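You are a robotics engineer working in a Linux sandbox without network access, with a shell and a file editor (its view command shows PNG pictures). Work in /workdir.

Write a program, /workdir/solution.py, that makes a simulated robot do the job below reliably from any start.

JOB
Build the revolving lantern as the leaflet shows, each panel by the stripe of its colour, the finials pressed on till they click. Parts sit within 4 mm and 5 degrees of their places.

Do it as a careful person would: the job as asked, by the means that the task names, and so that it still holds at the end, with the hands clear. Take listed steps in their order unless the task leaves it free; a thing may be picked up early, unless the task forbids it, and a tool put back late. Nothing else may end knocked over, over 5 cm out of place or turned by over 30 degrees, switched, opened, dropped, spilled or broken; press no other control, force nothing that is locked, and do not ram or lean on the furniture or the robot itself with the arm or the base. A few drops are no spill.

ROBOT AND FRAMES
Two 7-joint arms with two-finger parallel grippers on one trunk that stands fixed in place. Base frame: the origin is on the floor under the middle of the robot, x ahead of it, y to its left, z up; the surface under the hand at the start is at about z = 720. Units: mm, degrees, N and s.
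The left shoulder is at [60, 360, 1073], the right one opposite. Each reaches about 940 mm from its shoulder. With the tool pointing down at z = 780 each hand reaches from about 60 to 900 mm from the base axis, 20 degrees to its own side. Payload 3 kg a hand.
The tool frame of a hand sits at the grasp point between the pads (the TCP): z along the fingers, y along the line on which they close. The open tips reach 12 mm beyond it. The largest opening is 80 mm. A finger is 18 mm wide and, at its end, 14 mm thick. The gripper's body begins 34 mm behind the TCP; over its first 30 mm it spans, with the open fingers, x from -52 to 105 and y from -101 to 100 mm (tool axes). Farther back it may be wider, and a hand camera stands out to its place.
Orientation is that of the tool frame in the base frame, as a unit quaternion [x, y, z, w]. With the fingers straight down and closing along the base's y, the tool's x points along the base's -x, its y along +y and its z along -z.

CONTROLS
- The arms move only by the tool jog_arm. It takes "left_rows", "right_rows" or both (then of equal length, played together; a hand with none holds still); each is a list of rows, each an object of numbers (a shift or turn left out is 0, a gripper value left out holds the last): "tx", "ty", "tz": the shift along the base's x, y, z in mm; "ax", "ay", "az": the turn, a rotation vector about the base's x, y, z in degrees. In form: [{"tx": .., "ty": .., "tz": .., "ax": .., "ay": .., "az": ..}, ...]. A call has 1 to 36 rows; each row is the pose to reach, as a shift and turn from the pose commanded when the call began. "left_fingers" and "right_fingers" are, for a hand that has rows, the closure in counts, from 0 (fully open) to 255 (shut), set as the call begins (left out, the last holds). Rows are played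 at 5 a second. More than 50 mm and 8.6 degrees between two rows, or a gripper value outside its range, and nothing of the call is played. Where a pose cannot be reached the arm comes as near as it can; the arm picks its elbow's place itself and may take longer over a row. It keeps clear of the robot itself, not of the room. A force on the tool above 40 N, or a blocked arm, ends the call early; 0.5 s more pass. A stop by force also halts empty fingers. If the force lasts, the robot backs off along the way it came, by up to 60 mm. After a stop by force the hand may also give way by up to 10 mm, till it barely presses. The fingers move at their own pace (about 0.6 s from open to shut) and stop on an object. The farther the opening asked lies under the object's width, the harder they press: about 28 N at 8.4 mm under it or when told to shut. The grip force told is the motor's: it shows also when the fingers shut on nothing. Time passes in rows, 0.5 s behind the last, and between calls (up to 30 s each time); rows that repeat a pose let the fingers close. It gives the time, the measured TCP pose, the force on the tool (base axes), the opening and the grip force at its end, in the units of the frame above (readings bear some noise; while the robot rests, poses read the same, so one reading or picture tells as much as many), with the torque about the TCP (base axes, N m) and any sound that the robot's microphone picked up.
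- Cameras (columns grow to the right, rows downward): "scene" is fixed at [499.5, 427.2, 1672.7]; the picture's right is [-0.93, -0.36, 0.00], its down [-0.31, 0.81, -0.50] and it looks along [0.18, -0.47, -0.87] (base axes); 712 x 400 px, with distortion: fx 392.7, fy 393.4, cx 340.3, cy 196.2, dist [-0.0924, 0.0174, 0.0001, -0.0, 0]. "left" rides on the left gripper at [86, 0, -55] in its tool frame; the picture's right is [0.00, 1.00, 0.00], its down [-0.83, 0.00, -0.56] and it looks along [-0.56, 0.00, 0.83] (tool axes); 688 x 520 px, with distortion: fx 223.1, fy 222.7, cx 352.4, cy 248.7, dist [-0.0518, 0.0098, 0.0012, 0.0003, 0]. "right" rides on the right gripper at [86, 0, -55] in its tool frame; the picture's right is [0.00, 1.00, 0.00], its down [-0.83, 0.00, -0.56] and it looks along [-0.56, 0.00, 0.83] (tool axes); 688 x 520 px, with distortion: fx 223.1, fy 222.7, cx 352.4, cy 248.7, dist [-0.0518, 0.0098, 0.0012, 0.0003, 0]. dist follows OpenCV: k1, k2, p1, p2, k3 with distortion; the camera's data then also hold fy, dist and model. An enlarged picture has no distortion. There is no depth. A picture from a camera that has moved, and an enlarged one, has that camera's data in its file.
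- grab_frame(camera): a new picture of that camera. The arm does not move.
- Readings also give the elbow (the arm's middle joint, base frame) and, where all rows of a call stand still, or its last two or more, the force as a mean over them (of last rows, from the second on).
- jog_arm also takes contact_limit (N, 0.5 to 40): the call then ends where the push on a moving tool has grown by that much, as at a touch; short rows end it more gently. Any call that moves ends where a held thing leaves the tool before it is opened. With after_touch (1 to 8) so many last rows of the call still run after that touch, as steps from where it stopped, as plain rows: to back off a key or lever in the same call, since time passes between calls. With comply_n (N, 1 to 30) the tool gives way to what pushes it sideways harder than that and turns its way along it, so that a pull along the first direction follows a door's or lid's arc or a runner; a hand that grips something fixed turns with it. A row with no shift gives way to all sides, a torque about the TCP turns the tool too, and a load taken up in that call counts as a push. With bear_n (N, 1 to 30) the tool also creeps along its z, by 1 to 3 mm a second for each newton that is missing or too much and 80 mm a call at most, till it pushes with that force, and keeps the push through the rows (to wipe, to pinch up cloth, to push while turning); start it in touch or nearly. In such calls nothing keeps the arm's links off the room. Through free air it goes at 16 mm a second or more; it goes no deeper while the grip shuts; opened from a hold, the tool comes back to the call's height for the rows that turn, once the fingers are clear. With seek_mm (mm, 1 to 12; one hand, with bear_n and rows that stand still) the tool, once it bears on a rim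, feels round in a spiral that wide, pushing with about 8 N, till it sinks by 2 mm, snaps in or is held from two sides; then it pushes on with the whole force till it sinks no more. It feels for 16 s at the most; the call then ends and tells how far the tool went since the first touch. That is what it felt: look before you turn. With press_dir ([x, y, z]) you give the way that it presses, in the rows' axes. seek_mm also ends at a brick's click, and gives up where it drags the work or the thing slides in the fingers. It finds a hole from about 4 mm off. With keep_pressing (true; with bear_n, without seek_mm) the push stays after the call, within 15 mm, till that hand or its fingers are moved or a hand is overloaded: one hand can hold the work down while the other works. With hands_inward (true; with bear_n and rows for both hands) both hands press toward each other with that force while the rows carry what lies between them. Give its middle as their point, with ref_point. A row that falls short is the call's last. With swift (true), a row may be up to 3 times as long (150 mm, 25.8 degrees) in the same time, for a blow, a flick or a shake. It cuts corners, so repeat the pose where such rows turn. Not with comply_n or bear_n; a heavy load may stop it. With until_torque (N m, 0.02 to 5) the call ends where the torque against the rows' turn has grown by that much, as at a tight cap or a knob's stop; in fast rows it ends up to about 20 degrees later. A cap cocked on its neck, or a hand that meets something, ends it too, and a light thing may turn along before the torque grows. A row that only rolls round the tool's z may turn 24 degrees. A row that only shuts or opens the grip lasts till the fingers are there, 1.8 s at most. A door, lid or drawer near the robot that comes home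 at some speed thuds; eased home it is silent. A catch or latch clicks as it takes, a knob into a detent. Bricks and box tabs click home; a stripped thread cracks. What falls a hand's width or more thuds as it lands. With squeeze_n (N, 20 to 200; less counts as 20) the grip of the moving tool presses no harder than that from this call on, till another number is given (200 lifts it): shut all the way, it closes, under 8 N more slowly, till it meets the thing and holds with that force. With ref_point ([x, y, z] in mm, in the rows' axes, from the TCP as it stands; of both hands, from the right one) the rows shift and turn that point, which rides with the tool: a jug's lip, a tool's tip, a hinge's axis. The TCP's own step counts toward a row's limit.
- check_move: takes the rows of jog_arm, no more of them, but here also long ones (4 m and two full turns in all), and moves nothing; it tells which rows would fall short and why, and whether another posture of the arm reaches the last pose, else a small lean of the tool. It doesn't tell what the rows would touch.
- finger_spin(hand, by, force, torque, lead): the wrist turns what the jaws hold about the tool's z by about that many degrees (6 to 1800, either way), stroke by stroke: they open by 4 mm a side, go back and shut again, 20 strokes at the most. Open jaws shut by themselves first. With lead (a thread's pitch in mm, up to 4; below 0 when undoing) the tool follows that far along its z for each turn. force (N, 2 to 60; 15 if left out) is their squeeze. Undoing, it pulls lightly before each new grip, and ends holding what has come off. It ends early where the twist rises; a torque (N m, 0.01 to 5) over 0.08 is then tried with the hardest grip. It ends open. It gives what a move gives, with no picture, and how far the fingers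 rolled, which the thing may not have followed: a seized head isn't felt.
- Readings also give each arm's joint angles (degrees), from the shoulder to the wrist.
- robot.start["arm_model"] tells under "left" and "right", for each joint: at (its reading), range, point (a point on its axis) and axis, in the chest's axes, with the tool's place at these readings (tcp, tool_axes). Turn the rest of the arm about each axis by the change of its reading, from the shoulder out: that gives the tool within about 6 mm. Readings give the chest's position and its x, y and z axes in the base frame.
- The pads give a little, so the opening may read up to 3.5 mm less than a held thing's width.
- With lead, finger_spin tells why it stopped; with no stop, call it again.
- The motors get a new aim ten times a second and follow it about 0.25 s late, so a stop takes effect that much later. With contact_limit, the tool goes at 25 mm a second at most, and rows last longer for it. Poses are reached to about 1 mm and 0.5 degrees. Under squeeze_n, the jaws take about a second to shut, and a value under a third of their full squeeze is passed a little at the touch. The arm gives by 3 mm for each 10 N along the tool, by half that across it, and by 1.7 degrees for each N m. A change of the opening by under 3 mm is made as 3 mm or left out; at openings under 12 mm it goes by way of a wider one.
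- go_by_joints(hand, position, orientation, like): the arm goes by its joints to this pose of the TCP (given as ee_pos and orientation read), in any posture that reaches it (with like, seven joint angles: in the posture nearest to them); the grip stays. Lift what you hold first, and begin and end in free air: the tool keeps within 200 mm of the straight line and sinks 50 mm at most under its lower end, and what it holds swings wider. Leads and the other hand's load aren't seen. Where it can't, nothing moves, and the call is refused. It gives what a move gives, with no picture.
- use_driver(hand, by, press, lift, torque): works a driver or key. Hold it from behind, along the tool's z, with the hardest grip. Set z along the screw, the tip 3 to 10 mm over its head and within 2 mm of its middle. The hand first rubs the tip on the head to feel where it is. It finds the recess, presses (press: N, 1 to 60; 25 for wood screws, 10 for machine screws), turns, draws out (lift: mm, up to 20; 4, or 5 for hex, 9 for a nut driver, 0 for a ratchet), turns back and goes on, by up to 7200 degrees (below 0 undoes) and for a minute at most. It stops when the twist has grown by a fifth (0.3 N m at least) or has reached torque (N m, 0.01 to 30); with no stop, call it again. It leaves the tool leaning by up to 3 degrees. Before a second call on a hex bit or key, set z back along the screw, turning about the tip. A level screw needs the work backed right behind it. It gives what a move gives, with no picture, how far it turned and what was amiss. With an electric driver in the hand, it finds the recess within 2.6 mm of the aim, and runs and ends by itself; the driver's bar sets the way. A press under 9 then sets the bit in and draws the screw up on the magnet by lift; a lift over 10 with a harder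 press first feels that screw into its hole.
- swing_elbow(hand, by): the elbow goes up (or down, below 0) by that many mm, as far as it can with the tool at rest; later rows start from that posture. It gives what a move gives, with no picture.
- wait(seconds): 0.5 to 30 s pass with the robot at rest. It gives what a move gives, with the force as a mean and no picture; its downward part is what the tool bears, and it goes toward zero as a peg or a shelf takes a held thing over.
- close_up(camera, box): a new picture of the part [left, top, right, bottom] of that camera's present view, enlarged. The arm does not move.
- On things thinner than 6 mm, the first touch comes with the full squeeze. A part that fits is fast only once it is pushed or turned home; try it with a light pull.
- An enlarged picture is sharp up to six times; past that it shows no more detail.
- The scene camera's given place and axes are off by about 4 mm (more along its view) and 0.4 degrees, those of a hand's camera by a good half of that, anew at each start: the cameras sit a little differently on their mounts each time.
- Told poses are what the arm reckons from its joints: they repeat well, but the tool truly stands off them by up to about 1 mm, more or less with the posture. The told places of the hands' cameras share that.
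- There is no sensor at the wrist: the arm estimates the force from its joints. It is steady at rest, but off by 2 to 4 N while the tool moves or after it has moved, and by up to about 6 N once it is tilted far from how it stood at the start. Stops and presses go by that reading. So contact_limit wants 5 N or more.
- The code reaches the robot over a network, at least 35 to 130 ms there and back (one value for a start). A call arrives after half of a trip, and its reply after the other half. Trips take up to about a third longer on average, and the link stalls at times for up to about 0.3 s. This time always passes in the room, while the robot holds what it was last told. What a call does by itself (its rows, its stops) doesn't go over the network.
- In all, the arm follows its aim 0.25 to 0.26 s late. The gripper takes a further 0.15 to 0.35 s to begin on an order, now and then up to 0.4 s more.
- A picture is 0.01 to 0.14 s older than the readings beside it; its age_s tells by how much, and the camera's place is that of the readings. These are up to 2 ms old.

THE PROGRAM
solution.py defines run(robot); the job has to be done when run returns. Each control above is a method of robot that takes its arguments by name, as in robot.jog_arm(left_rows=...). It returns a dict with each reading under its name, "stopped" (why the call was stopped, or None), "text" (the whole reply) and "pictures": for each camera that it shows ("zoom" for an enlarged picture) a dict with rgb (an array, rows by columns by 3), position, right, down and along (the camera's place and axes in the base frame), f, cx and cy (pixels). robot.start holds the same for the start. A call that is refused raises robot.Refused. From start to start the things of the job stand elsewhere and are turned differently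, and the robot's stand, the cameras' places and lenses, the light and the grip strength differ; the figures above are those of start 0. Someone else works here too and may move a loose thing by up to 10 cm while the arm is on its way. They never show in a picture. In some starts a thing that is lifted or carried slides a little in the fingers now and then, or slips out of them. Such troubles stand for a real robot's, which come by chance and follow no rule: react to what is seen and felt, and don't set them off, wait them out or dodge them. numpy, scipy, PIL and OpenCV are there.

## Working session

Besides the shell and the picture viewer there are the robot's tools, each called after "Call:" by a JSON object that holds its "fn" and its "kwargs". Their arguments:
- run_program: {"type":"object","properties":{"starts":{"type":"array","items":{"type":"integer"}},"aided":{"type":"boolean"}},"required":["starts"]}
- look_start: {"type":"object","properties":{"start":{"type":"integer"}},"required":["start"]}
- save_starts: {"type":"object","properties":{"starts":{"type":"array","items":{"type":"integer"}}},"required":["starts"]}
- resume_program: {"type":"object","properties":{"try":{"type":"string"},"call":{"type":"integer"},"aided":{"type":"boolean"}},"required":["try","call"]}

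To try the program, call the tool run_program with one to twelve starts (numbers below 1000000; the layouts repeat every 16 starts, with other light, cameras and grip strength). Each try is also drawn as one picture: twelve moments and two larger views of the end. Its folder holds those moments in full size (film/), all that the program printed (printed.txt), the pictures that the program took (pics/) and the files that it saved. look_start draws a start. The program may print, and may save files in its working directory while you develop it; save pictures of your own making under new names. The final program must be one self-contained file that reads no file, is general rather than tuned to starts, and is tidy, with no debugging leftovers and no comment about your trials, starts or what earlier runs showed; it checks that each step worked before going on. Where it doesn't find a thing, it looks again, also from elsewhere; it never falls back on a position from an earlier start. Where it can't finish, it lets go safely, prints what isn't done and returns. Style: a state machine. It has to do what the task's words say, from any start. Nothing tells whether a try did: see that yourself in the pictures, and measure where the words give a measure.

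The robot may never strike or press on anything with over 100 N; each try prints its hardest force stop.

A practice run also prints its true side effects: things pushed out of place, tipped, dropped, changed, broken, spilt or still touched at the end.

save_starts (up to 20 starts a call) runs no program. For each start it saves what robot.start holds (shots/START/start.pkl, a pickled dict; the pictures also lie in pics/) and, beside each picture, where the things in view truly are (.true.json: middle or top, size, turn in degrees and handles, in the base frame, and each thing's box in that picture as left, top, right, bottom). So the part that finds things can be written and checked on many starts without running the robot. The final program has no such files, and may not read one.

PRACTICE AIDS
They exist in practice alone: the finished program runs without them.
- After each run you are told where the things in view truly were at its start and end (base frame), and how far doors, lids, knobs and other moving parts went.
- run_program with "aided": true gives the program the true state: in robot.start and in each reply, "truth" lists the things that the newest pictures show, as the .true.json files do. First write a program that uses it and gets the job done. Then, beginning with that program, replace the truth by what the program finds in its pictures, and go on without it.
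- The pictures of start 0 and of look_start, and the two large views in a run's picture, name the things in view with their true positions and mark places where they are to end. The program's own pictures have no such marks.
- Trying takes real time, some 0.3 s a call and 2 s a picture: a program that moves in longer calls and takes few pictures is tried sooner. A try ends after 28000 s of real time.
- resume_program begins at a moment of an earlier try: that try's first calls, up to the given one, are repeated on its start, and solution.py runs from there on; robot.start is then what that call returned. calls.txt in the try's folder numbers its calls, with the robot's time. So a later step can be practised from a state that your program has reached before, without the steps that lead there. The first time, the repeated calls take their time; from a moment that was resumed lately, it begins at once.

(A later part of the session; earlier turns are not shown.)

Call:
{"fn": "run_program", "kwargs": {"starts": [114,124,125,126,127,128,129,131,137,147,153,162]}}

```text
start 114: the program ran to its end; ended at 1053 s after 594 calls; force stops 0; side effects: none; picture: runs/043_start114/film.png
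truly, at the start (base frame, mm): lantern post middle [615.0, 370.0, 811.0], turned -90.0 degrees; red lantern panel middle [782.0, -205.0, 791.0], turned -90.0 degrees; lantern post middle [615.0, 320.0, 811.0], turned -90.0 degrees; yellow lantern panel middle [717.0, -205.0, 791.0], turned -90.0 degrees; lantern post middle [615.0, 270.0, 811.0], turned -90.0 degrees; red lantern panel middle [717.0, -342.0, 791.0], turned -90.0 degrees; lantern post middle [615.0, 220.0, 811.0], turned -90.0 degrees; yellow lantern panel middle [782.0, -342.0, 791.0], turned -90.0 degrees; battery tea light middle [611.0, -416.0, 743.0], turned 86.0 degrees; battery tea light middle [594.0, -292.0, 749.0], turned -70.0 degrees; lantern spindle middle [615.0, 420.0, 791.0], turned -90.0 degrees; carp carousel middle [635.0, -128.0, 766.0], turned -1.0 degrees; lantern crown middle [760.0, 290.0, 744.0], turned -90.0 degrees; gilt finial middle [637.0, 85.0, 741.0], turned 134.0 degrees; gilt finial middle [610.0, 50.0, 744.0], turned -90.0 degrees; gilt finial middle [653.0, 18.0, 741.0], turned 160.0 degrees
truly, at the end (base frame, mm): lantern post middle [675.0, -37.0, 819.0], turned -91.0 degrees; red lantern panel middle [675.0, 21.0, 819.0], turned -90.0 degrees; lantern post middle [791.0, -37.0, 819.0], turned -90.0 degrees; yellow lantern panel middle [734.0, 78.0, 819.0], turned 180.0 degrees; lantern post middle [675.0, 79.0, 819.0], turned 0.0 degrees; red lantern panel middle [791.0, 21.0, 819.0], turned -90.0 degrees; lantern post middle [791.0, 79.0, 819.0], turned 180.0 degrees; yellow lantern panel middle [733.0, -37.0, 819.0], turned 180.0 degrees; battery tea light middle [732.0, -10.0, 771.0], turned 176.0 degrees; battery tea light middle [732.0, 52.0,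 771.0], turned -48.0 degrees; lantern spindle middle [733.0, 21.0, 798.0], turned -74.0 degrees; carp carousel middle [732.0, 21.0, 838.0], turned 4.0 degrees; lantern crown middle [732.0, 21.0, 884.0], turned -180.0 degrees; gilt finial middle [675.0, 79.0, 901.0], turned -176.0 degrees; gilt finial middle [791.0, 79.0, 901.0], turned -80.0 degrees; gilt finial middle [791.0, -37.0, 901.0], turned 172.0 degrees
Trouble: a finial has slipped out of the fingers.
Trouble: no finial can be brought to its place.
Trouble: no finial can be brought to its place.
Trouble: no finial can be brought to its place.
Trouble: no finial can be brought to its place.
Not in place: finial.

start 124: the program ran to its end; ended at 876 s after 538 calls; force stops 0; side effects: none; picture: runs/043_start124/film.png
truly, at the start (base frame, mm): lantern post middle [615.0, 170.0, 811.0], turned -90.0 degrees; red lantern panel middle [782.0, -405.0, 791.0], turned -90.0 degrees; lantern post middle [615.0, 120.0, 811.0], turned -90.0 degrees; yellow lantern panel middle [717.0, -405.0, 791.0], turned -90.0 degrees; lantern post middle [615.0, 70.0, 811.0], turned -90.0 degrees; red lantern panel middle [717.0, -542.0, 791.0], turned -90.0 degrees; lantern post middle [615.0, 20.0, 811.0], turned -90.0 degrees; yellow lantern panel middle [782.0, -542.0, 791.0], turned -90.0 degrees; battery tea light middle [562.0, -120.0, 749.0], turned 178.0 degrees; battery tea light middle [548.0, -239.0, 744.0], turned -28.0 degrees; lantern spindle middle [615.0, 220.0, 791.0], turned -90.0 degrees; carp carousel middle [838.0, -402.0, 766.0], turned -161.0 degrees; lantern crown middle [760.0, 90.0, 744.0], turned -90.0 degrees; gilt finial middle [637.0, -118.0, 741.0], turned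 -148.0 degrees; gilt finial middle [610.0, -150.0, 744.0], turned -90.0 degrees; gilt finial middle [649.0, -222.0, 741.0], turned 175.0 degrees
truly, at the end (base frame, mm): lantern post middle [702.0, -122.0, 819.0], turned -178.0 degrees; red lantern panel middle [817.0, -179.0, 819.0], turned 90.0 degrees; lantern post middle [818.0, -238.0, 819.0], turned -179.0 degrees; yellow lantern panel middle [761.0, -122.0, 819.0], turned 0.0 degrees; lantern post middle [702.0, -238.0, 819.0], turned -91.0 degrees; red lantern panel middle [702.0, -181.0, 819.0], turned 90.0 degrees; lantern post middle [818.0, -122.0, 819.0], turned 178.0 degrees; yellow lantern panel middle [761.0, -239.0, 819.0], turned 0.0 degrees; battery tea light middle [760.0, -149.0, 771.0], turned 176.0 degrees; battery tea light middle [760.0, -211.0, 771.0], turned -172.0 degrees; lantern spindle middle [760.0, -180.0, 798.0], turned -51.0 degrees; carp carousel middle [760.0, -179.0, 838.0], turned -151.0 degrees; lantern crown middle [760.0, -180.0, 884.0], turned 179.0 degrees; gilt finial middle [818.0, -238.0, 901.0], turned -106.0 degrees; gilt finial middle [818.0, -122.0, 901.0], turned -86.0 degrees; gilt finial middle [702.0, -122.0, 901.0], turned -1.0 degrees
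The lantern is built.

start 125: the program ran to its end; ended at 880 s after 558 calls; force stops 0; side effects: none; picture: runs/043_start125/film.png
truly, at the start (base frame, mm): lantern post middle [665.0, 270.0, 811.0], turned -90.0 degrees; red lantern panel middle [832.0, -305.0, 791.0], turned -90.0 degrees; lantern post middle [665.0, 220.0, 811.0], turned -90.0 degrees; yellow lantern panel middle [767.0, -305.0, 791.0], turned -90.0 degrees; lantern post middle [665.0, 170.0, 811.0], turned -90.0 degrees; red lantern panel middle [767.0, -442.0, 791.0], turned -90.0 degrees; lantern post middle [665.0, 120.0, 811.0], turned -90.0 degrees; yellow lantern panel middle [832.0, -442.0, 791.0], turned -90.0 degrees; battery tea light middle [617.0, -514.0, 743.0], turned -23.0 degrees; battery tea light middle [591.0, -291.0, 742.0], turned -6.0 degrees; lantern spindle middle [665.0, 320.0, 791.0], turned -90.0 degrees; carp carousel middle [708.0, -426.0, 766.0], turned 14.0 degrees; lantern crown middle [810.0, 190.0, 744.0], turned -90.0 degrees; gilt finial middle [661.0, -11.0, 741.0], turned -101.0 degrees; gilt finial middle [684.0, -47.0, 741.0], turned -163.0 degrees; gilt finial middle [660.0, -110.0, 744.0], turned -90.0 degrees
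truly, at the end (base frame, mm): lantern post middle [751.0, -137.0, 819.0], turned -90.0 degrees; red lantern panel middle [751.0, -80.0, 819.0], turned -90.0 degrees; lantern post middle [751.0, -22.0, 819.0], turned 0.0 degrees; yellow lantern panel middle [808.0, -23.0, 819.0], turned -180.0 degrees; lantern post middle [867.0, -137.0, 819.0], turned -180.0 degrees; red lantern panel middle [866.0, -80.0, 819.0], turned -90.0 degrees; lantern post middle [867.0, -22.0, 819.0], turned -180.0 degrees; yellow lantern panel middle [808.0, -137.0, 819.0], turned 0.0 degrees; battery tea light middle [809.0, -110.0, 771.0], turned 3.0 degrees; lantern spindle middle [809.0, -80.0, 798.0], turned -76.0 degrees; carp carousel middle [808.0, -80.0, 838.0], turned 44.0 degrees; lantern crown middle [808.0, -80.0, 884.0], turned -90.0 degrees; gilt finial middle [751.0, -22.0, 901.0], turned -166.0 degrees; gilt finial middle [867.0, -137.0, 901.0], turned 161.0 degrees; gilt finial middle [867.0, -22.0, 901.0], turned -98.0 degrees; gilt finial middle [751.0, -137.0, 901.0], turned 151.0 degrees
The lantern is built.

start 126: the program ran to its end; ended at 3865 s after 1481 calls; force stops 0; side effects: none; picture: runs/043_start126/film.png
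truly, at the start (base frame, mm): lantern post middle [665.0, 170.0, 811.0], turned -90.0 degrees; red lantern panel middle [832.0, -405.0, 791.0], turned -90.0 degrees; lantern post middle [665.0, 120.0, 811.0], turned -90.0 degrees; yellow lantern panel middle [767.0, -405.0, 791.0], turned -90.0 degrees; lantern post middle [665.0, 70.0, 811.0], turned -90.0 degrees; red lantern panel middle [767.0, -542.0, 791.0], turned -90.0 degrees; lantern post middle [665.0, 20.0, 811.0], turned -90.0 degrees; yellow lantern panel middle [832.0, -542.0, 791.0], turned -90.0 degrees; battery tea light middle [718.0, -402.0, 749.0], turned 44.0 degrees; battery tea light middle [693.0, -625.0, 737.0], turned -16.0 degrees; lantern spindle middle [665.0, 220.0, 791.0], turned -90.0 degrees; carp carousel middle [590.0, -440.0, 761.0], turned -172.0 degrees; lantern crown middle [810.0, 90.0, 744.0], turned -90.0 degrees; gilt finial middle [661.0, -85.0, 741.0], turned -128.0 degrees; gilt finial middle [707.0, -135.0, 741.0], turned -65.0 degrees; gilt finial middle [694.0, -259.0, 741.0], turned -104.0 degrees
truly, at the end (base frame, mm): lantern post middle [665.0, 170.0, 811.0], turned -90.0 degrees; red lantern panel middle [832.0, -405.0, 791.0], turned -90.0 degrees; lantern post middle [665.0, 120.0, 811.0], turned -90.0 degrees; yellow lantern panel middle [768.0, -405.0, 791.0], turned -90.0 degrees; lantern post middle [665.0, 70.0, 811.0], turned -90.0 degrees; red lantern panel middle [767.0, -542.0, 791.0], turned -90.0 degrees; lantern post middle [665.0, 20.0, 811.0], turned -90.0 degrees; yellow lantern panel middle [833.0, -542.0, 791.0], turned -90.0 degrees; battery tea light middle [718.0, -401.0, 749.0], turned 44.0 degrees; battery tea light middle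 [810.0, -150.0, 771.0], turned 142.0 degrees; lantern spindle middle [665.0, 220.0, 791.0], turned -90.0 degrees; carp carousel middle [590.0, -440.0, 761.0], turned -172.0 degrees; lantern crown middle [810.0, 90.0, 744.0], turned -90.0 degrees; gilt finial middle [625.0, -109.0, 744.0], turned -162.0 degrees; gilt finial middle [739.0, 222.0, 744.0], turned 101.0 degrees; gilt finial middle [626.0, -338.0, 744.0], turned 165.0 degrees
Trouble: not all the parts are to be seen.
Trouble: not all the parts are to be seen.
Trouble: a finial has slipped out of the fingers.
Trouble: the tea light isn't in the hand as it should be.
Trouble: the tea light isn't in the hand as it should be.
Trouble: the tea light isn't in the hand as it should be.
Trouble: the tea light isn't in the hand as it should be.
Trouble: the tea light isn't in the hand as it should be.
Not in place: tea light, spindle, carousel, post, post, post, post, red panel, yellow panel, yellow panel, red panel, crown, finial, finial, finial, finial.

start 127: the program ran to its end; ended at 853 s after 552 calls; force stops 0; side effects: none; picture: runs/043_start127/film.png
truly, at the start (base frame, mm): lantern post middle [665.0, 270.0, 811.0], turned -90.0 degrees; red lantern panel middle [832.0, -305.0, 791.0], turned -90.0 degrees; lantern post middle [665.0, 220.0, 811.0], turned -90.0 degrees; yellow lantern panel middle [767.0, -305.0, 791.0], turned -90.0 degrees; lantern post middle [665.0, 170.0, 811.0], turned -90.0 degrees; red lantern panel middle [767.0, -442.0, 791.0], turned -90.0 degrees; lantern post middle [665.0, 120.0, 811.0], turned -90.0 degrees; yellow lantern panel middle [832.0, -442.0, 791.0], turned -90.0 degrees; battery tea light middle [638.0, -217.0, 749.0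], turned -88.0 degrees; battery tea light middle [850.0, -533.0, 737.0], turned -2.0 degrees; lantern spindle middle [665.0, 320.0, 791.0], turned -90.0 degrees; carp carousel middle [701.0, -536.0, 754.0], turned 130.0 degrees; lantern crown middle [810.0, 190.0, 744.0], turned -90.0 degrees; gilt finial middle [699.0, 17.0, 741.0], turned -137.0 degrees; gilt finial middle [658.0, -2.0, 741.0], turned 172.0 degrees; gilt finial middle [660.0, -110.0, 744.0], turned -90.0 degrees
truly, at the end (base frame, mm): lantern post middle [751.0, -138.0, 819.0], turned -90.0 degrees; red lantern panel middle [751.0, -80.0, 819.0], turned -90.0 degrees; lantern post middle [751.0, -23.0, 819.0], turned 0.0 degrees; yellow lantern panel middle [808.0, -23.0, 819.0], turned -180.0 degrees; lantern post middle [867.0, -138.0, 819.0], turned -180.0 degrees; red lantern panel middle [866.0, -81.0, 819.0], turned -90.0 degrees; lantern post middle [867.0, -22.0, 819.0], turned -180.0 degrees; yellow lantern panel middle [808.0, -137.0, 819.0], turned 0.0 degrees; battery tea light middle [808.0, -50.0, 771.0], turned -85.0 degrees; battery tea light middle [809.0, -110.0, 771.0], turned 37.0 degrees; lantern spindle middle [809.0, -80.0, 798.0], turned -81.0 degrees; carp carousel middle [809.0, -80.0, 838.0], turned 168.0 degrees; lantern crown middle [809.0, -80.0, 884.0], turned -90.0 degrees; gilt finial middle [751.0, -138.0, 901.0], turned -82.0 degrees; gilt finial middle [751.0, -23.0, 901.0], turned 145.0 degrees; gilt finial middle [867.0, -22.0, 901.0], turned -96.0 degrees
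The lantern is built.

start 128: the program ran to its end; ended at 906 s after 549 calls; force stops 0; side effects: none; picture: runs/043_start128/film.png
truly, at the start (base frame, mm): lantern post middle [615.0, 270.0, 811.0], turned -90.0 degrees; red lantern panel middle [782.0, -305.0, 791.0], turned -90.0 degrees; lantern post middle [615.0, 220.0, 811.0], turned -90.0 degrees; yellow lantern panel middle [717.0, -305.0, 791.0], turned -90.0 degrees; lantern post middle [615.0, 170.0, 811.0], turned -90.0 degrees; red lantern panel middle [717.0, -442.0, 791.0], turned -90.0 degrees; lantern post middle [615.0, 120.0, 811.0], turned -90.0 degrees; yellow lantern panel middle [782.0, -442.0, 791.0], turned -90.0 degrees; battery tea light middle [841.0, -489.0, 749.0], turned 145.0 degrees; battery tea light middle [825.0, -193.0, 749.0], turned 1.0 degrees; lantern spindle middle [615.0, 320.0, 791.0], turned -90.0 degrees; carp carousel middle [644.0, -349.0, 766.0], turned -46.0 degrees; lantern crown middle [760.0, 190.0, 744.0], turned -90.0 degrees; gilt finial middle [651.0, -37.0, 741.0], turned -137.0 degrees; gilt finial middle [648.0, -72.0, 741.0], turned 176.0 degrees; gilt finial middle [610.0, -110.0, 744.0], turned -90.0 degrees
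truly, at the end (base frame, mm): lantern post middle [702.0, -138.0, 819.0], turned -89.0 degrees; red lantern panel middle [702.0, -80.0, 819.0], turned -90.0 degrees; lantern post middle [702.0, -22.0, 819.0], turned 0.0 degrees; yellow lantern panel middle [760.0, -22.0, 819.0], turned -180.0 degrees; lantern post middle [818.0, -138.0, 819.0], turned -177.0 degrees; red lantern panel middle [818.0, -80.0, 819.0], turned -90.0 degrees; lantern post middle [818.0, -22.0, 819.0], turned -179.0 degrees; yellow lantern panel middle [760.0, -139.0, 819.0], turned 0.0 degrees; battery tea light middle [759.0, -111.0, 771.0], turned 23.0 degrees; battery tea light middle [759.0, -50.0, 771.0], turned 86.0 degrees; lantern spindle middle [760.0, -80.0, 798.0], turned -74.0 degrees; carp carousel middle [760.0, -80.0, 838.0], turned -28.0 degrees; lantern crown middle [759.0, -79.0, 884.0], turned -90.0 degrees; gilt finial middle [702.0, -22.0, 901.0], turned 164.0 degrees; gilt finial middle [818.0, -138.0, 901.0], turned 123.0 degrees; gilt finial middle [818.0, -22.0, 901.0], turned -92.0 degrees
The lantern is built.

start 129: the program ran to its end; ended at 874 s after 554 calls; force stops 0; side effects: none; picture: runs/043_start129/film.png
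truly, at the start (base frame, mm): lantern post middle [665.0, 220.0, 811.0], turned -90.0 degrees; red lantern panel middle [832.0, -355.0, 791.0], turned -90.0 degrees; lantern post middle [665.0, 170.0, 811.0], turned -90.0 degrees; yellow lantern panel middle [767.0, -355.0, 791.0], turned -90.0 degrees; lantern post middle [665.0, 120.0, 811.0], turned -90.0 degrees; red lantern panel middle [767.0, -492.0, 791.0], turned -90.0 degrees; lantern post middle [665.0, 70.0, 811.0], turned -90.0 degrees; yellow lantern panel middle [832.0, -492.0, 791.0], turned -90.0 degrees; battery tea light middle [814.0, -265.0, 749.0], turned 46.0 degrees; battery tea light middle [595.0, -443.0, 743.0], turned 162.0 degrees; lantern spindle middle [665.0, 270.0, 791.0], turned -90.0 degrees; carp carousel middle [614.0, -295.0, 766.0], turned -5.0 degrees; lantern crown middle [810.0, 140.0, 744.0], turned -90.0 degrees; gilt finial middle [660.0, -40.0, 744.0], turned -90.0 degrees; gilt finial middle [665.0, -117.0, 741.0], turned 85.0 degrees; gilt finial middle [660.0, -160.0, 744.0], turned -90.0 degrees
truly, at the end (base frame, mm): lantern post middle [751.0, -189.0, 819.0], turned -90.0 degrees; red lantern panel middle [751.0, -130.0, 819.0], turned -90.0 degrees; lantern post middle [750.0, -73.0, 819.0], turned 0.0 degrees; yellow lantern panel middle [807.0, -74.0, 819.0], turned -180.0 degrees; lantern post middle [866.0, -73.0, 819.0], turned -180.0 degrees; red lantern panel middle [866.0, -131.0, 819.0], turned -90.0 degrees; lantern post middle [867.0, -188.0, 819.0], turned -180.0 degrees; yellow lantern panel middle [808.0, -188.0, 819.0], turned 0.0 degrees; battery tea light middle [808.0, -161.0, 771.0], turned 168.0 degrees; lantern spindle middle [808.0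, -131.0, 798.0], turned -90.0 degrees; carp carousel middle [808.0, -130.0, 838.0], turned 7.0 degrees; lantern crown middle [808.0, -130.0, 884.0], turned -90.0 degrees; gilt finial middle [750.0, -73.0, 901.0], turned -76.0 degrees; gilt finial middle [751.0, -188.0, 901.0], turned 140.0 degrees; gilt finial middle [866.0, -73.0, 901.0], turned -86.0 degrees; gilt finial middle [867.0, -188.0, 901.0], turned -72.0 degrees
The lantern is built.

start 131: the program ran to its end; ended at 1040 s after 529 calls; force stops 0; side effects: none; picture: runs/043_start131/film.png
truly, at the start (base frame, mm): lantern post middle [665.0, 270.0, 811.0], turned -90.0 degrees; red lantern panel middle [832.0, -305.0, 791.0], turned -90.0 degrees; lantern post middle [665.0, 220.0, 811.0], turned -90.0 degrees; yellow lantern panel middle [767.0, -305.0, 791.0], turned -90.0 degrees; lantern post middle [665.0, 170.0, 811.0], turned -90.0 degrees; red lantern panel middle [767.0, -442.0, 791.0], turned -90.0 degrees; lantern post middle [665.0, 120.0, 811.0], turned -90.0 degrees; yellow lantern panel middle [832.0, -442.0, 791.0], turned -90.0 degrees; battery tea light middle [886.0, -260.0, 749.0], turned 8.0 degrees; battery tea light middle [915.0, -482.0, 749.0], turned -155.0 degrees; lantern spindle middle [665.0, 320.0, 791.0], turned -90.0 degrees; carp carousel middle [635.0, -457.0, 766.0], turned -55.0 degrees; lantern crown middle [810.0, 190.0, 744.0], turned -90.0 degrees; gilt finial middle [696.0, 24.0, 741.0], turned 133.0 degrees; gilt finial middle [690.0, -31.0, 741.0], turned -167.0 degrees; gilt finial middle [681.0, -120.0, 741.0], turned -166.0 degrees
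truly, at the end (base frame, mm): lantern post middle [665.0, 270.0, 811.0], turned -90.0 degrees; red lantern panel middle [894.0, -292.0, 757.0], turned -104.0 degrees; lantern post middle [665.0, 220.0, 811.0], turned -90.0 degrees; yellow lantern panel middle [742.0, -392.0, 790.0], turned 90.0 degrees; lantern post middle [665.0, 170.0, 811.0], turned -90.0 degrees; red lantern panel middle [761.0, -442.0, 791.0], turned -90.0 degrees; lantern post middle [665.0, 120.0, 811.0], turned -90.0 degrees; yellow lantern panel middle [778.0, -492.0, 788.0], turned 90.0 degrees; battery tea light middle [886.0, -260.0, 749.0], turned 8.0 degrees; battery tea light middle [771.0, -50.0, 771.0], turned -178.0 degrees; lantern spindle middle [665.0, 320.0, 791.0], turned -90.0 degrees; carp carousel middle [635.0, -457.0, 766.0], turned -55.0 degrees; lantern crown middle [810.0, 190.0, 744.0], turned -90.0 degrees; gilt finial middle [627.0, -235.0, 744.0], turned 178.0 degrees; gilt finial middle [627.0, -70.0, 744.0], turned -162.0 degrees; gilt finial middle [630.0, 53.0, 744.0], turned -164.0 degrees
Trouble: a red panel has slipped out of the fingers.
Trouble: no tea light can be brought to its place.
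Not in place: tea light, spindle, carousel, post, post, post, post, red panel, yellow panel, yellow panel, red panel, crown, finial, finial, finial, finial.

start 137: the program ran to its end; ended at 936 s after 587 calls; force stops 0; side effects: none; picture: runs/043_start137/film.png
truly, at the start (base frame, mm): lantern post middle [665.0, 220.0, 811.0], turned -90.0 degrees; red lantern panel middle [832.0, -355.0, 791.0], turned -90.0 degrees; lantern post middle [665.0, 170.0, 811.0], turned -90.0 degrees; yellow lantern panel middle [767.0, -355.0, 791.0], turned -90.0 degrees; lantern post middle [665.0, 120.0, 811.0], turned -90.0 degrees; red lantern panel middle [767.0, -492.0, 791.0], turned -90.0 degrees; lantern post middle [665.0, 70.0, 811.0], turned -90.0 degrees; yellow lantern panel middle [832.0, -492.0, 791.0], turned -90.0 degrees; battery tea light middle [898.0, -261.0, 749.0], turned 175.0 degrees; battery tea light middle [588.0, -349.0, 737.0], turned 75.0 degrees; lantern spindle middle [665.0, 270.0, 791.0], turned -90.0 degrees; carp carousel middle [905.0, -477.0, 766.0], turned 30.0 degrees; lantern crown middle [810.0, 140.0, 744.0], turned -90.0 degrees; gilt finial middle [660.0, -40.0, 744.0], turned -90.0 degrees; gilt finial middle [660.0, -100.0, 744.0], turned -90.0 degrees; gilt finial middle [701.0, -129.0, 741.0], turned 115.0 degrees
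truly, at the end (base frame, mm): lantern post middle [751.0, -187.0, 819.0], turned -90.0 degrees; red lantern panel middle [751.0, -129.0, 819.0], turned -90.0 degrees; lantern post middle [751.0, -72.0, 819.0], turned 0.0 degrees; yellow lantern panel middle [808.0, -72.0, 819.0], turned 180.0 degrees; lantern post middle [867.0, -72.0, 819.0], turned 180.0 degrees; red lantern panel middle [867.0, -130.0, 819.0], turned -90.0 degrees; lantern post middle [867.0, -187.0, 819.0], turned 180.0 degrees; yellow lantern panel middle [808.0, -186.0, 819.0], turned 180.0 degrees; lantern spindle middle [809.0, -130.0, 798.0], turned -87.0 degrees; carp carousel middle [808.0, -130.0, 838.0], turned 53.0 degrees; lantern crown middle [809.0, -129.0, 884.0], turned -90.0 degrees; gilt finial middle [751.0, -72.0, 901.0], turned -114.0 degrees; gilt finial middle [867.0, -187.0, 901.0], turned -91.0 degrees; gilt finial middle [751.0, -187.0, 901.0], turned 180.0 degrees; gilt finial middle [867.0, -72.0, 901.0], turned -81.0 degrees
The lantern is built.

start 147: the program ran to its end; ended at 744 s after 395 calls; force stops 0; side effects: none; picture: runs/043_start147/film.png
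truly, at the start (base frame, mm): lantern post middle [665.0, 270.0, 811.0], turned -90.0 degrees; red lantern panel middle [832.0, -305.0, 791.0], turned -90.0 degrees; lantern post middle [665.0, 220.0, 811.0], turned -90.0 degrees; yellow lantern panel middle [767.0, -305.0, 791.0], turned -90.0 degrees; lantern post middle [665.0, 170.0, 811.0], turned -90.0 degrees; red lantern panel middle [767.0, -442.0, 791.0], turned -90.0 degrees; lantern post middle [665.0, 120.0, 811.0], turned -90.0 degrees; yellow lantern panel middle [832.0, -442.0, 791.0], turned -90.0 degrees; battery tea light middle [886.0, -260.0, 749.0], turned 8.0 degrees; battery tea light middle [915.0, -482.0, 749.0], turned -155.0 degrees; lantern spindle middle [665.0, 320.0, 791.0], turned -90.0 degrees; carp carousel middle [635.0, -457.0, 766.0], turned -55.0 degrees; lantern crown middle [810.0, 190.0, 744.0], turned -90.0 degrees; gilt finial middle [696.0, 24.0, 741.0], turned 133.0 degrees; gilt finial middle [690.0, -31.0, 741.0], turned -167.0 degrees; gilt finial middle [681.0, -120.0, 741.0], turned -166.0 degrees
truly, at the end (base frame, mm): lantern post middle [665.0, 270.0, 811.0], turned -90.0 degrees; red lantern panel middle [777.0, -253.0, 788.0], turned 90.0 degrees; lantern post middle [665.0, 220.0, 811.0], turned -90.0 degrees; yellow lantern panel middle [761.0, -305.0, 791.0], turned -90.0 degrees; lantern post middle [665.0, 170.0, 811.0], turned -90.0 degrees; red lantern panel middle [761.0, -442.0, 791.0], turned -90.0 degrees; lantern post middle [665.0, 120.0, 811.0], turned -90.0 degrees; yellow lantern panel middle [777.0, -493.0, 788.0], turned 90.0 degrees; battery tea light middle [768.0, -111.0, 771.0], turned 128.0 degrees; battery tea light middle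 [769.0, -49.0, 771.0], turned -128.0 degrees; lantern spindle middle [769.0, -80.0, 798.0], turned -83.0 degrees; carp carousel middle [709.0, -363.0, 766.0], turned -46.0 degrees; lantern crown middle [810.0, 190.0, 744.0], turned -90.0 degrees; gilt finial middle [626.0, -239.0, 744.0], turned 157.0 degrees; gilt finial middle [626.0, -19.0, 744.0], turned -158.0 degrees; gilt finial middle [625.0, 50.0, 744.0], turned -158.0 degrees
Trouble: a carousel has slipped out of the fingers.
Trouble: the fingers met something on the way to a carousel.
Trouble: the fingers met something on the way to a carousel.
Trouble: the fingers met something on the way to a carousel.
Trouble: the fingers met something on the way to a carousel.
Trouble: the fingers met something on the way to a carousel.
Trouble: the fingers met something on the way to a carousel.
Not in place: carousel, post, post, post, post, red panel, yellow panel, yellow panel, red panel, crown, finial, finial, finial, finial.

start 153: the program ran to its end; ended at 955 s after 606 calls; force stops 0; side effects: none; picture: runs/043_start153/film.png
truly, at the start (base frame, mm): lantern post middle [665.0, 220.0, 811.0], turned -90.0 degrees; red lantern panel middle [832.0, -355.0, 791.0], turned -90.0 degrees; lantern post middle [665.0, 170.0, 811.0], turned -90.0 degrees; yellow lantern panel middle [767.0, -355.0, 791.0], turned -90.0 degrees; lantern post middle [665.0, 120.0, 811.0], turned -90.0 degrees; red lantern panel middle [767.0, -492.0, 791.0], turned -90.0 degrees; lantern post middle [665.0, 70.0, 811.0], turned -90.0 degrees; yellow lantern panel middle [832.0, -492.0, 791.0], turned -90.0 degrees; battery tea light middle [898.0, -261.0, 749.0], turned 175.0 degrees; battery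 tea light middle [588.0, -349.0, 737.0], turned 75.0 degrees; lantern spindle middle [665.0, 270.0, 791.0], turned -90.0 degrees; carp carousel middle [905.0, -477.0, 766.0], turned 30.0 degrees; lantern crown middle [810.0, 140.0, 744.0], turned -90.0 degrees; gilt finial middle [660.0, -40.0, 744.0], turned -90.0 degrees; gilt finial middle [660.0, -100.0, 744.0], turned -90.0 degrees; gilt finial middle [701.0, -129.0, 741.0], turned 115.0 degrees
truly, at the end (base frame, mm): lantern post middle [751.0, -187.0, 819.0], turned -90.0 degrees; red lantern panel middle [750.0, -129.0, 819.0], turned -90.0 degrees; lantern post middle [750.0, -72.0, 819.0], turned 0.0 degrees; yellow lantern panel middle [807.0, -72.0, 819.0], turned -180.0 degrees; lantern post middle [867.0, -187.0, 819.0], turned -180.0 degrees; red lantern panel middle [866.0, -129.0, 819.0], turned -90.0 degrees; lantern post middle [866.0, -71.0, 819.0], turned -180.0 degrees; yellow lantern panel middle [808.0, -186.0, 819.0], turned -180.0 degrees; battery tea light middle [809.0, -159.0, 771.0], turned -170.0 degrees; battery tea light middle [808.0, -99.0, 771.0], turned 93.0 degrees; lantern spindle middle [809.0, -129.0, 798.0], turned -105.0 degrees; carp carousel middle [808.0, -129.0, 838.0], turned 55.0 degrees; lantern crown middle [809.0, -130.0, 884.0], turned -90.0 degrees; gilt finial middle [867.0, -187.0, 901.0], turned -129.0 degrees; gilt finial middle [751.0, -187.0, 901.0], turned -70.0 degrees; gilt finial middle [750.0, -72.0, 901.0], turned -158.0 degrees
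Trouble: the fingers met something on the way to a tea light.
The lantern is built.

start 162: the program ran to its end; ended at 909 s after 567 calls; force stops 0; side effects: none; picture: runs/043_start162/film.png
truly, at the start (base frame, mm): lantern post middle [615.0, 370.0, 811.0], turned -90.0 degrees; red lantern panel middle [782.0, -205.0, 791.0], turned -90.0 degrees; lantern post middle [615.0, 320.0, 811.0], turned -90.0 degrees; yellow lantern panel middle [717.0, -205.0, 791.0], turned -90.0 degrees; lantern post middle [615.0, 270.0, 811.0], turned -90.0 degrees; red lantern panel middle [717.0, -342.0, 791.0], turned -90.0 degrees; lantern post middle [615.0, 220.0, 811.0], turned -90.0 degrees; yellow lantern panel middle [782.0, -342.0, 791.0], turned -90.0 degrees; battery tea light middle [611.0, -416.0, 743.0], turned 86.0 degrees; battery tea light middle [594.0, -292.0, 749.0], turned -70.0 degrees; lantern spindle middle [615.0, 420.0, 791.0], turned -90.0 degrees; carp carousel middle [635.0, -128.0, 766.0], turned -1.0 degrees; lantern crown middle [760.0, 290.0, 744.0], turned -90.0 degrees; gilt finial middle [637.0, 85.0, 741.0], turned 134.0 degrees; gilt finial middle [610.0, 50.0, 744.0], turned -90.0 degrees; gilt finial middle [653.0, 18.0, 741.0], turned 160.0 degrees
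truly, at the end (base frame, mm): lantern post middle [702.0, -38.0, 819.0], turned -90.0 degrees; red lantern panel middle [702.0, 20.0, 819.0], turned -90.0 degrees; lantern post middle [702.0, 77.0, 819.0], turned 0.0 degrees; yellow lantern panel middle [759.0, 77.0, 819.0], turned -180.0 degrees; lantern post middle [817.0, 77.0, 819.0], turned -180.0 degrees; red lantern panel middle [817.0, 20.0, 819.0], turned -90.0 degrees; lantern post middle [818.0, -38.0, 819.0], turned -180.0 degrees; yellow lantern panel middle [759.0, -37.0, 819.0], turned -180.0 degrees; battery tea light middle [759.0, -11.0, 771.0], turned 176.0 degrees; battery tea light middle [759.0, 50.0, 771.0], turned -50.0 degrees; lantern spindle middle [760.0, 20.0, 798.0], turned 179.0 degrees; carp carousel middle [760.0, 19.0, 838.0], turned 5.0 degrees; lantern crown middle [760.0, 20.0, 884.0], turned 180.0 degrees; gilt finial middle [702.0, -38.0, 901.0], turned -174.0 degrees; gilt finial middle [817.0, 77.0, 901.0], turned -79.0 degrees; gilt finial middle [818.0, -38.0, 901.0], turned 92.0 degrees
The lantern is built.
```

```bash
cd /workdir; cp /tmp/solution_042.py solution.py; wc -l solution.py src/*.py; diff -r src /tmp/src_042 && echo same; ls runs | tail -14
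```

```text
  2825 solution.py
   203 src/a_geometry.py
   156 src/b_arm.py
   338 src/c_parts.py
   356 src/d_vision.py
   343 src/e_motion.py
   356 src/f_scene.py
   361 src/g_plan.py
   171 src/h_skills.py
   572 src/i_job.py
  5681 total
same
042_start122
042_start123
043_start114
043_start124
043_start125
043_start126
043_start127
043_start128
043_start129
043_start131
043_start137
043_start147
043_start153
043_start162
```

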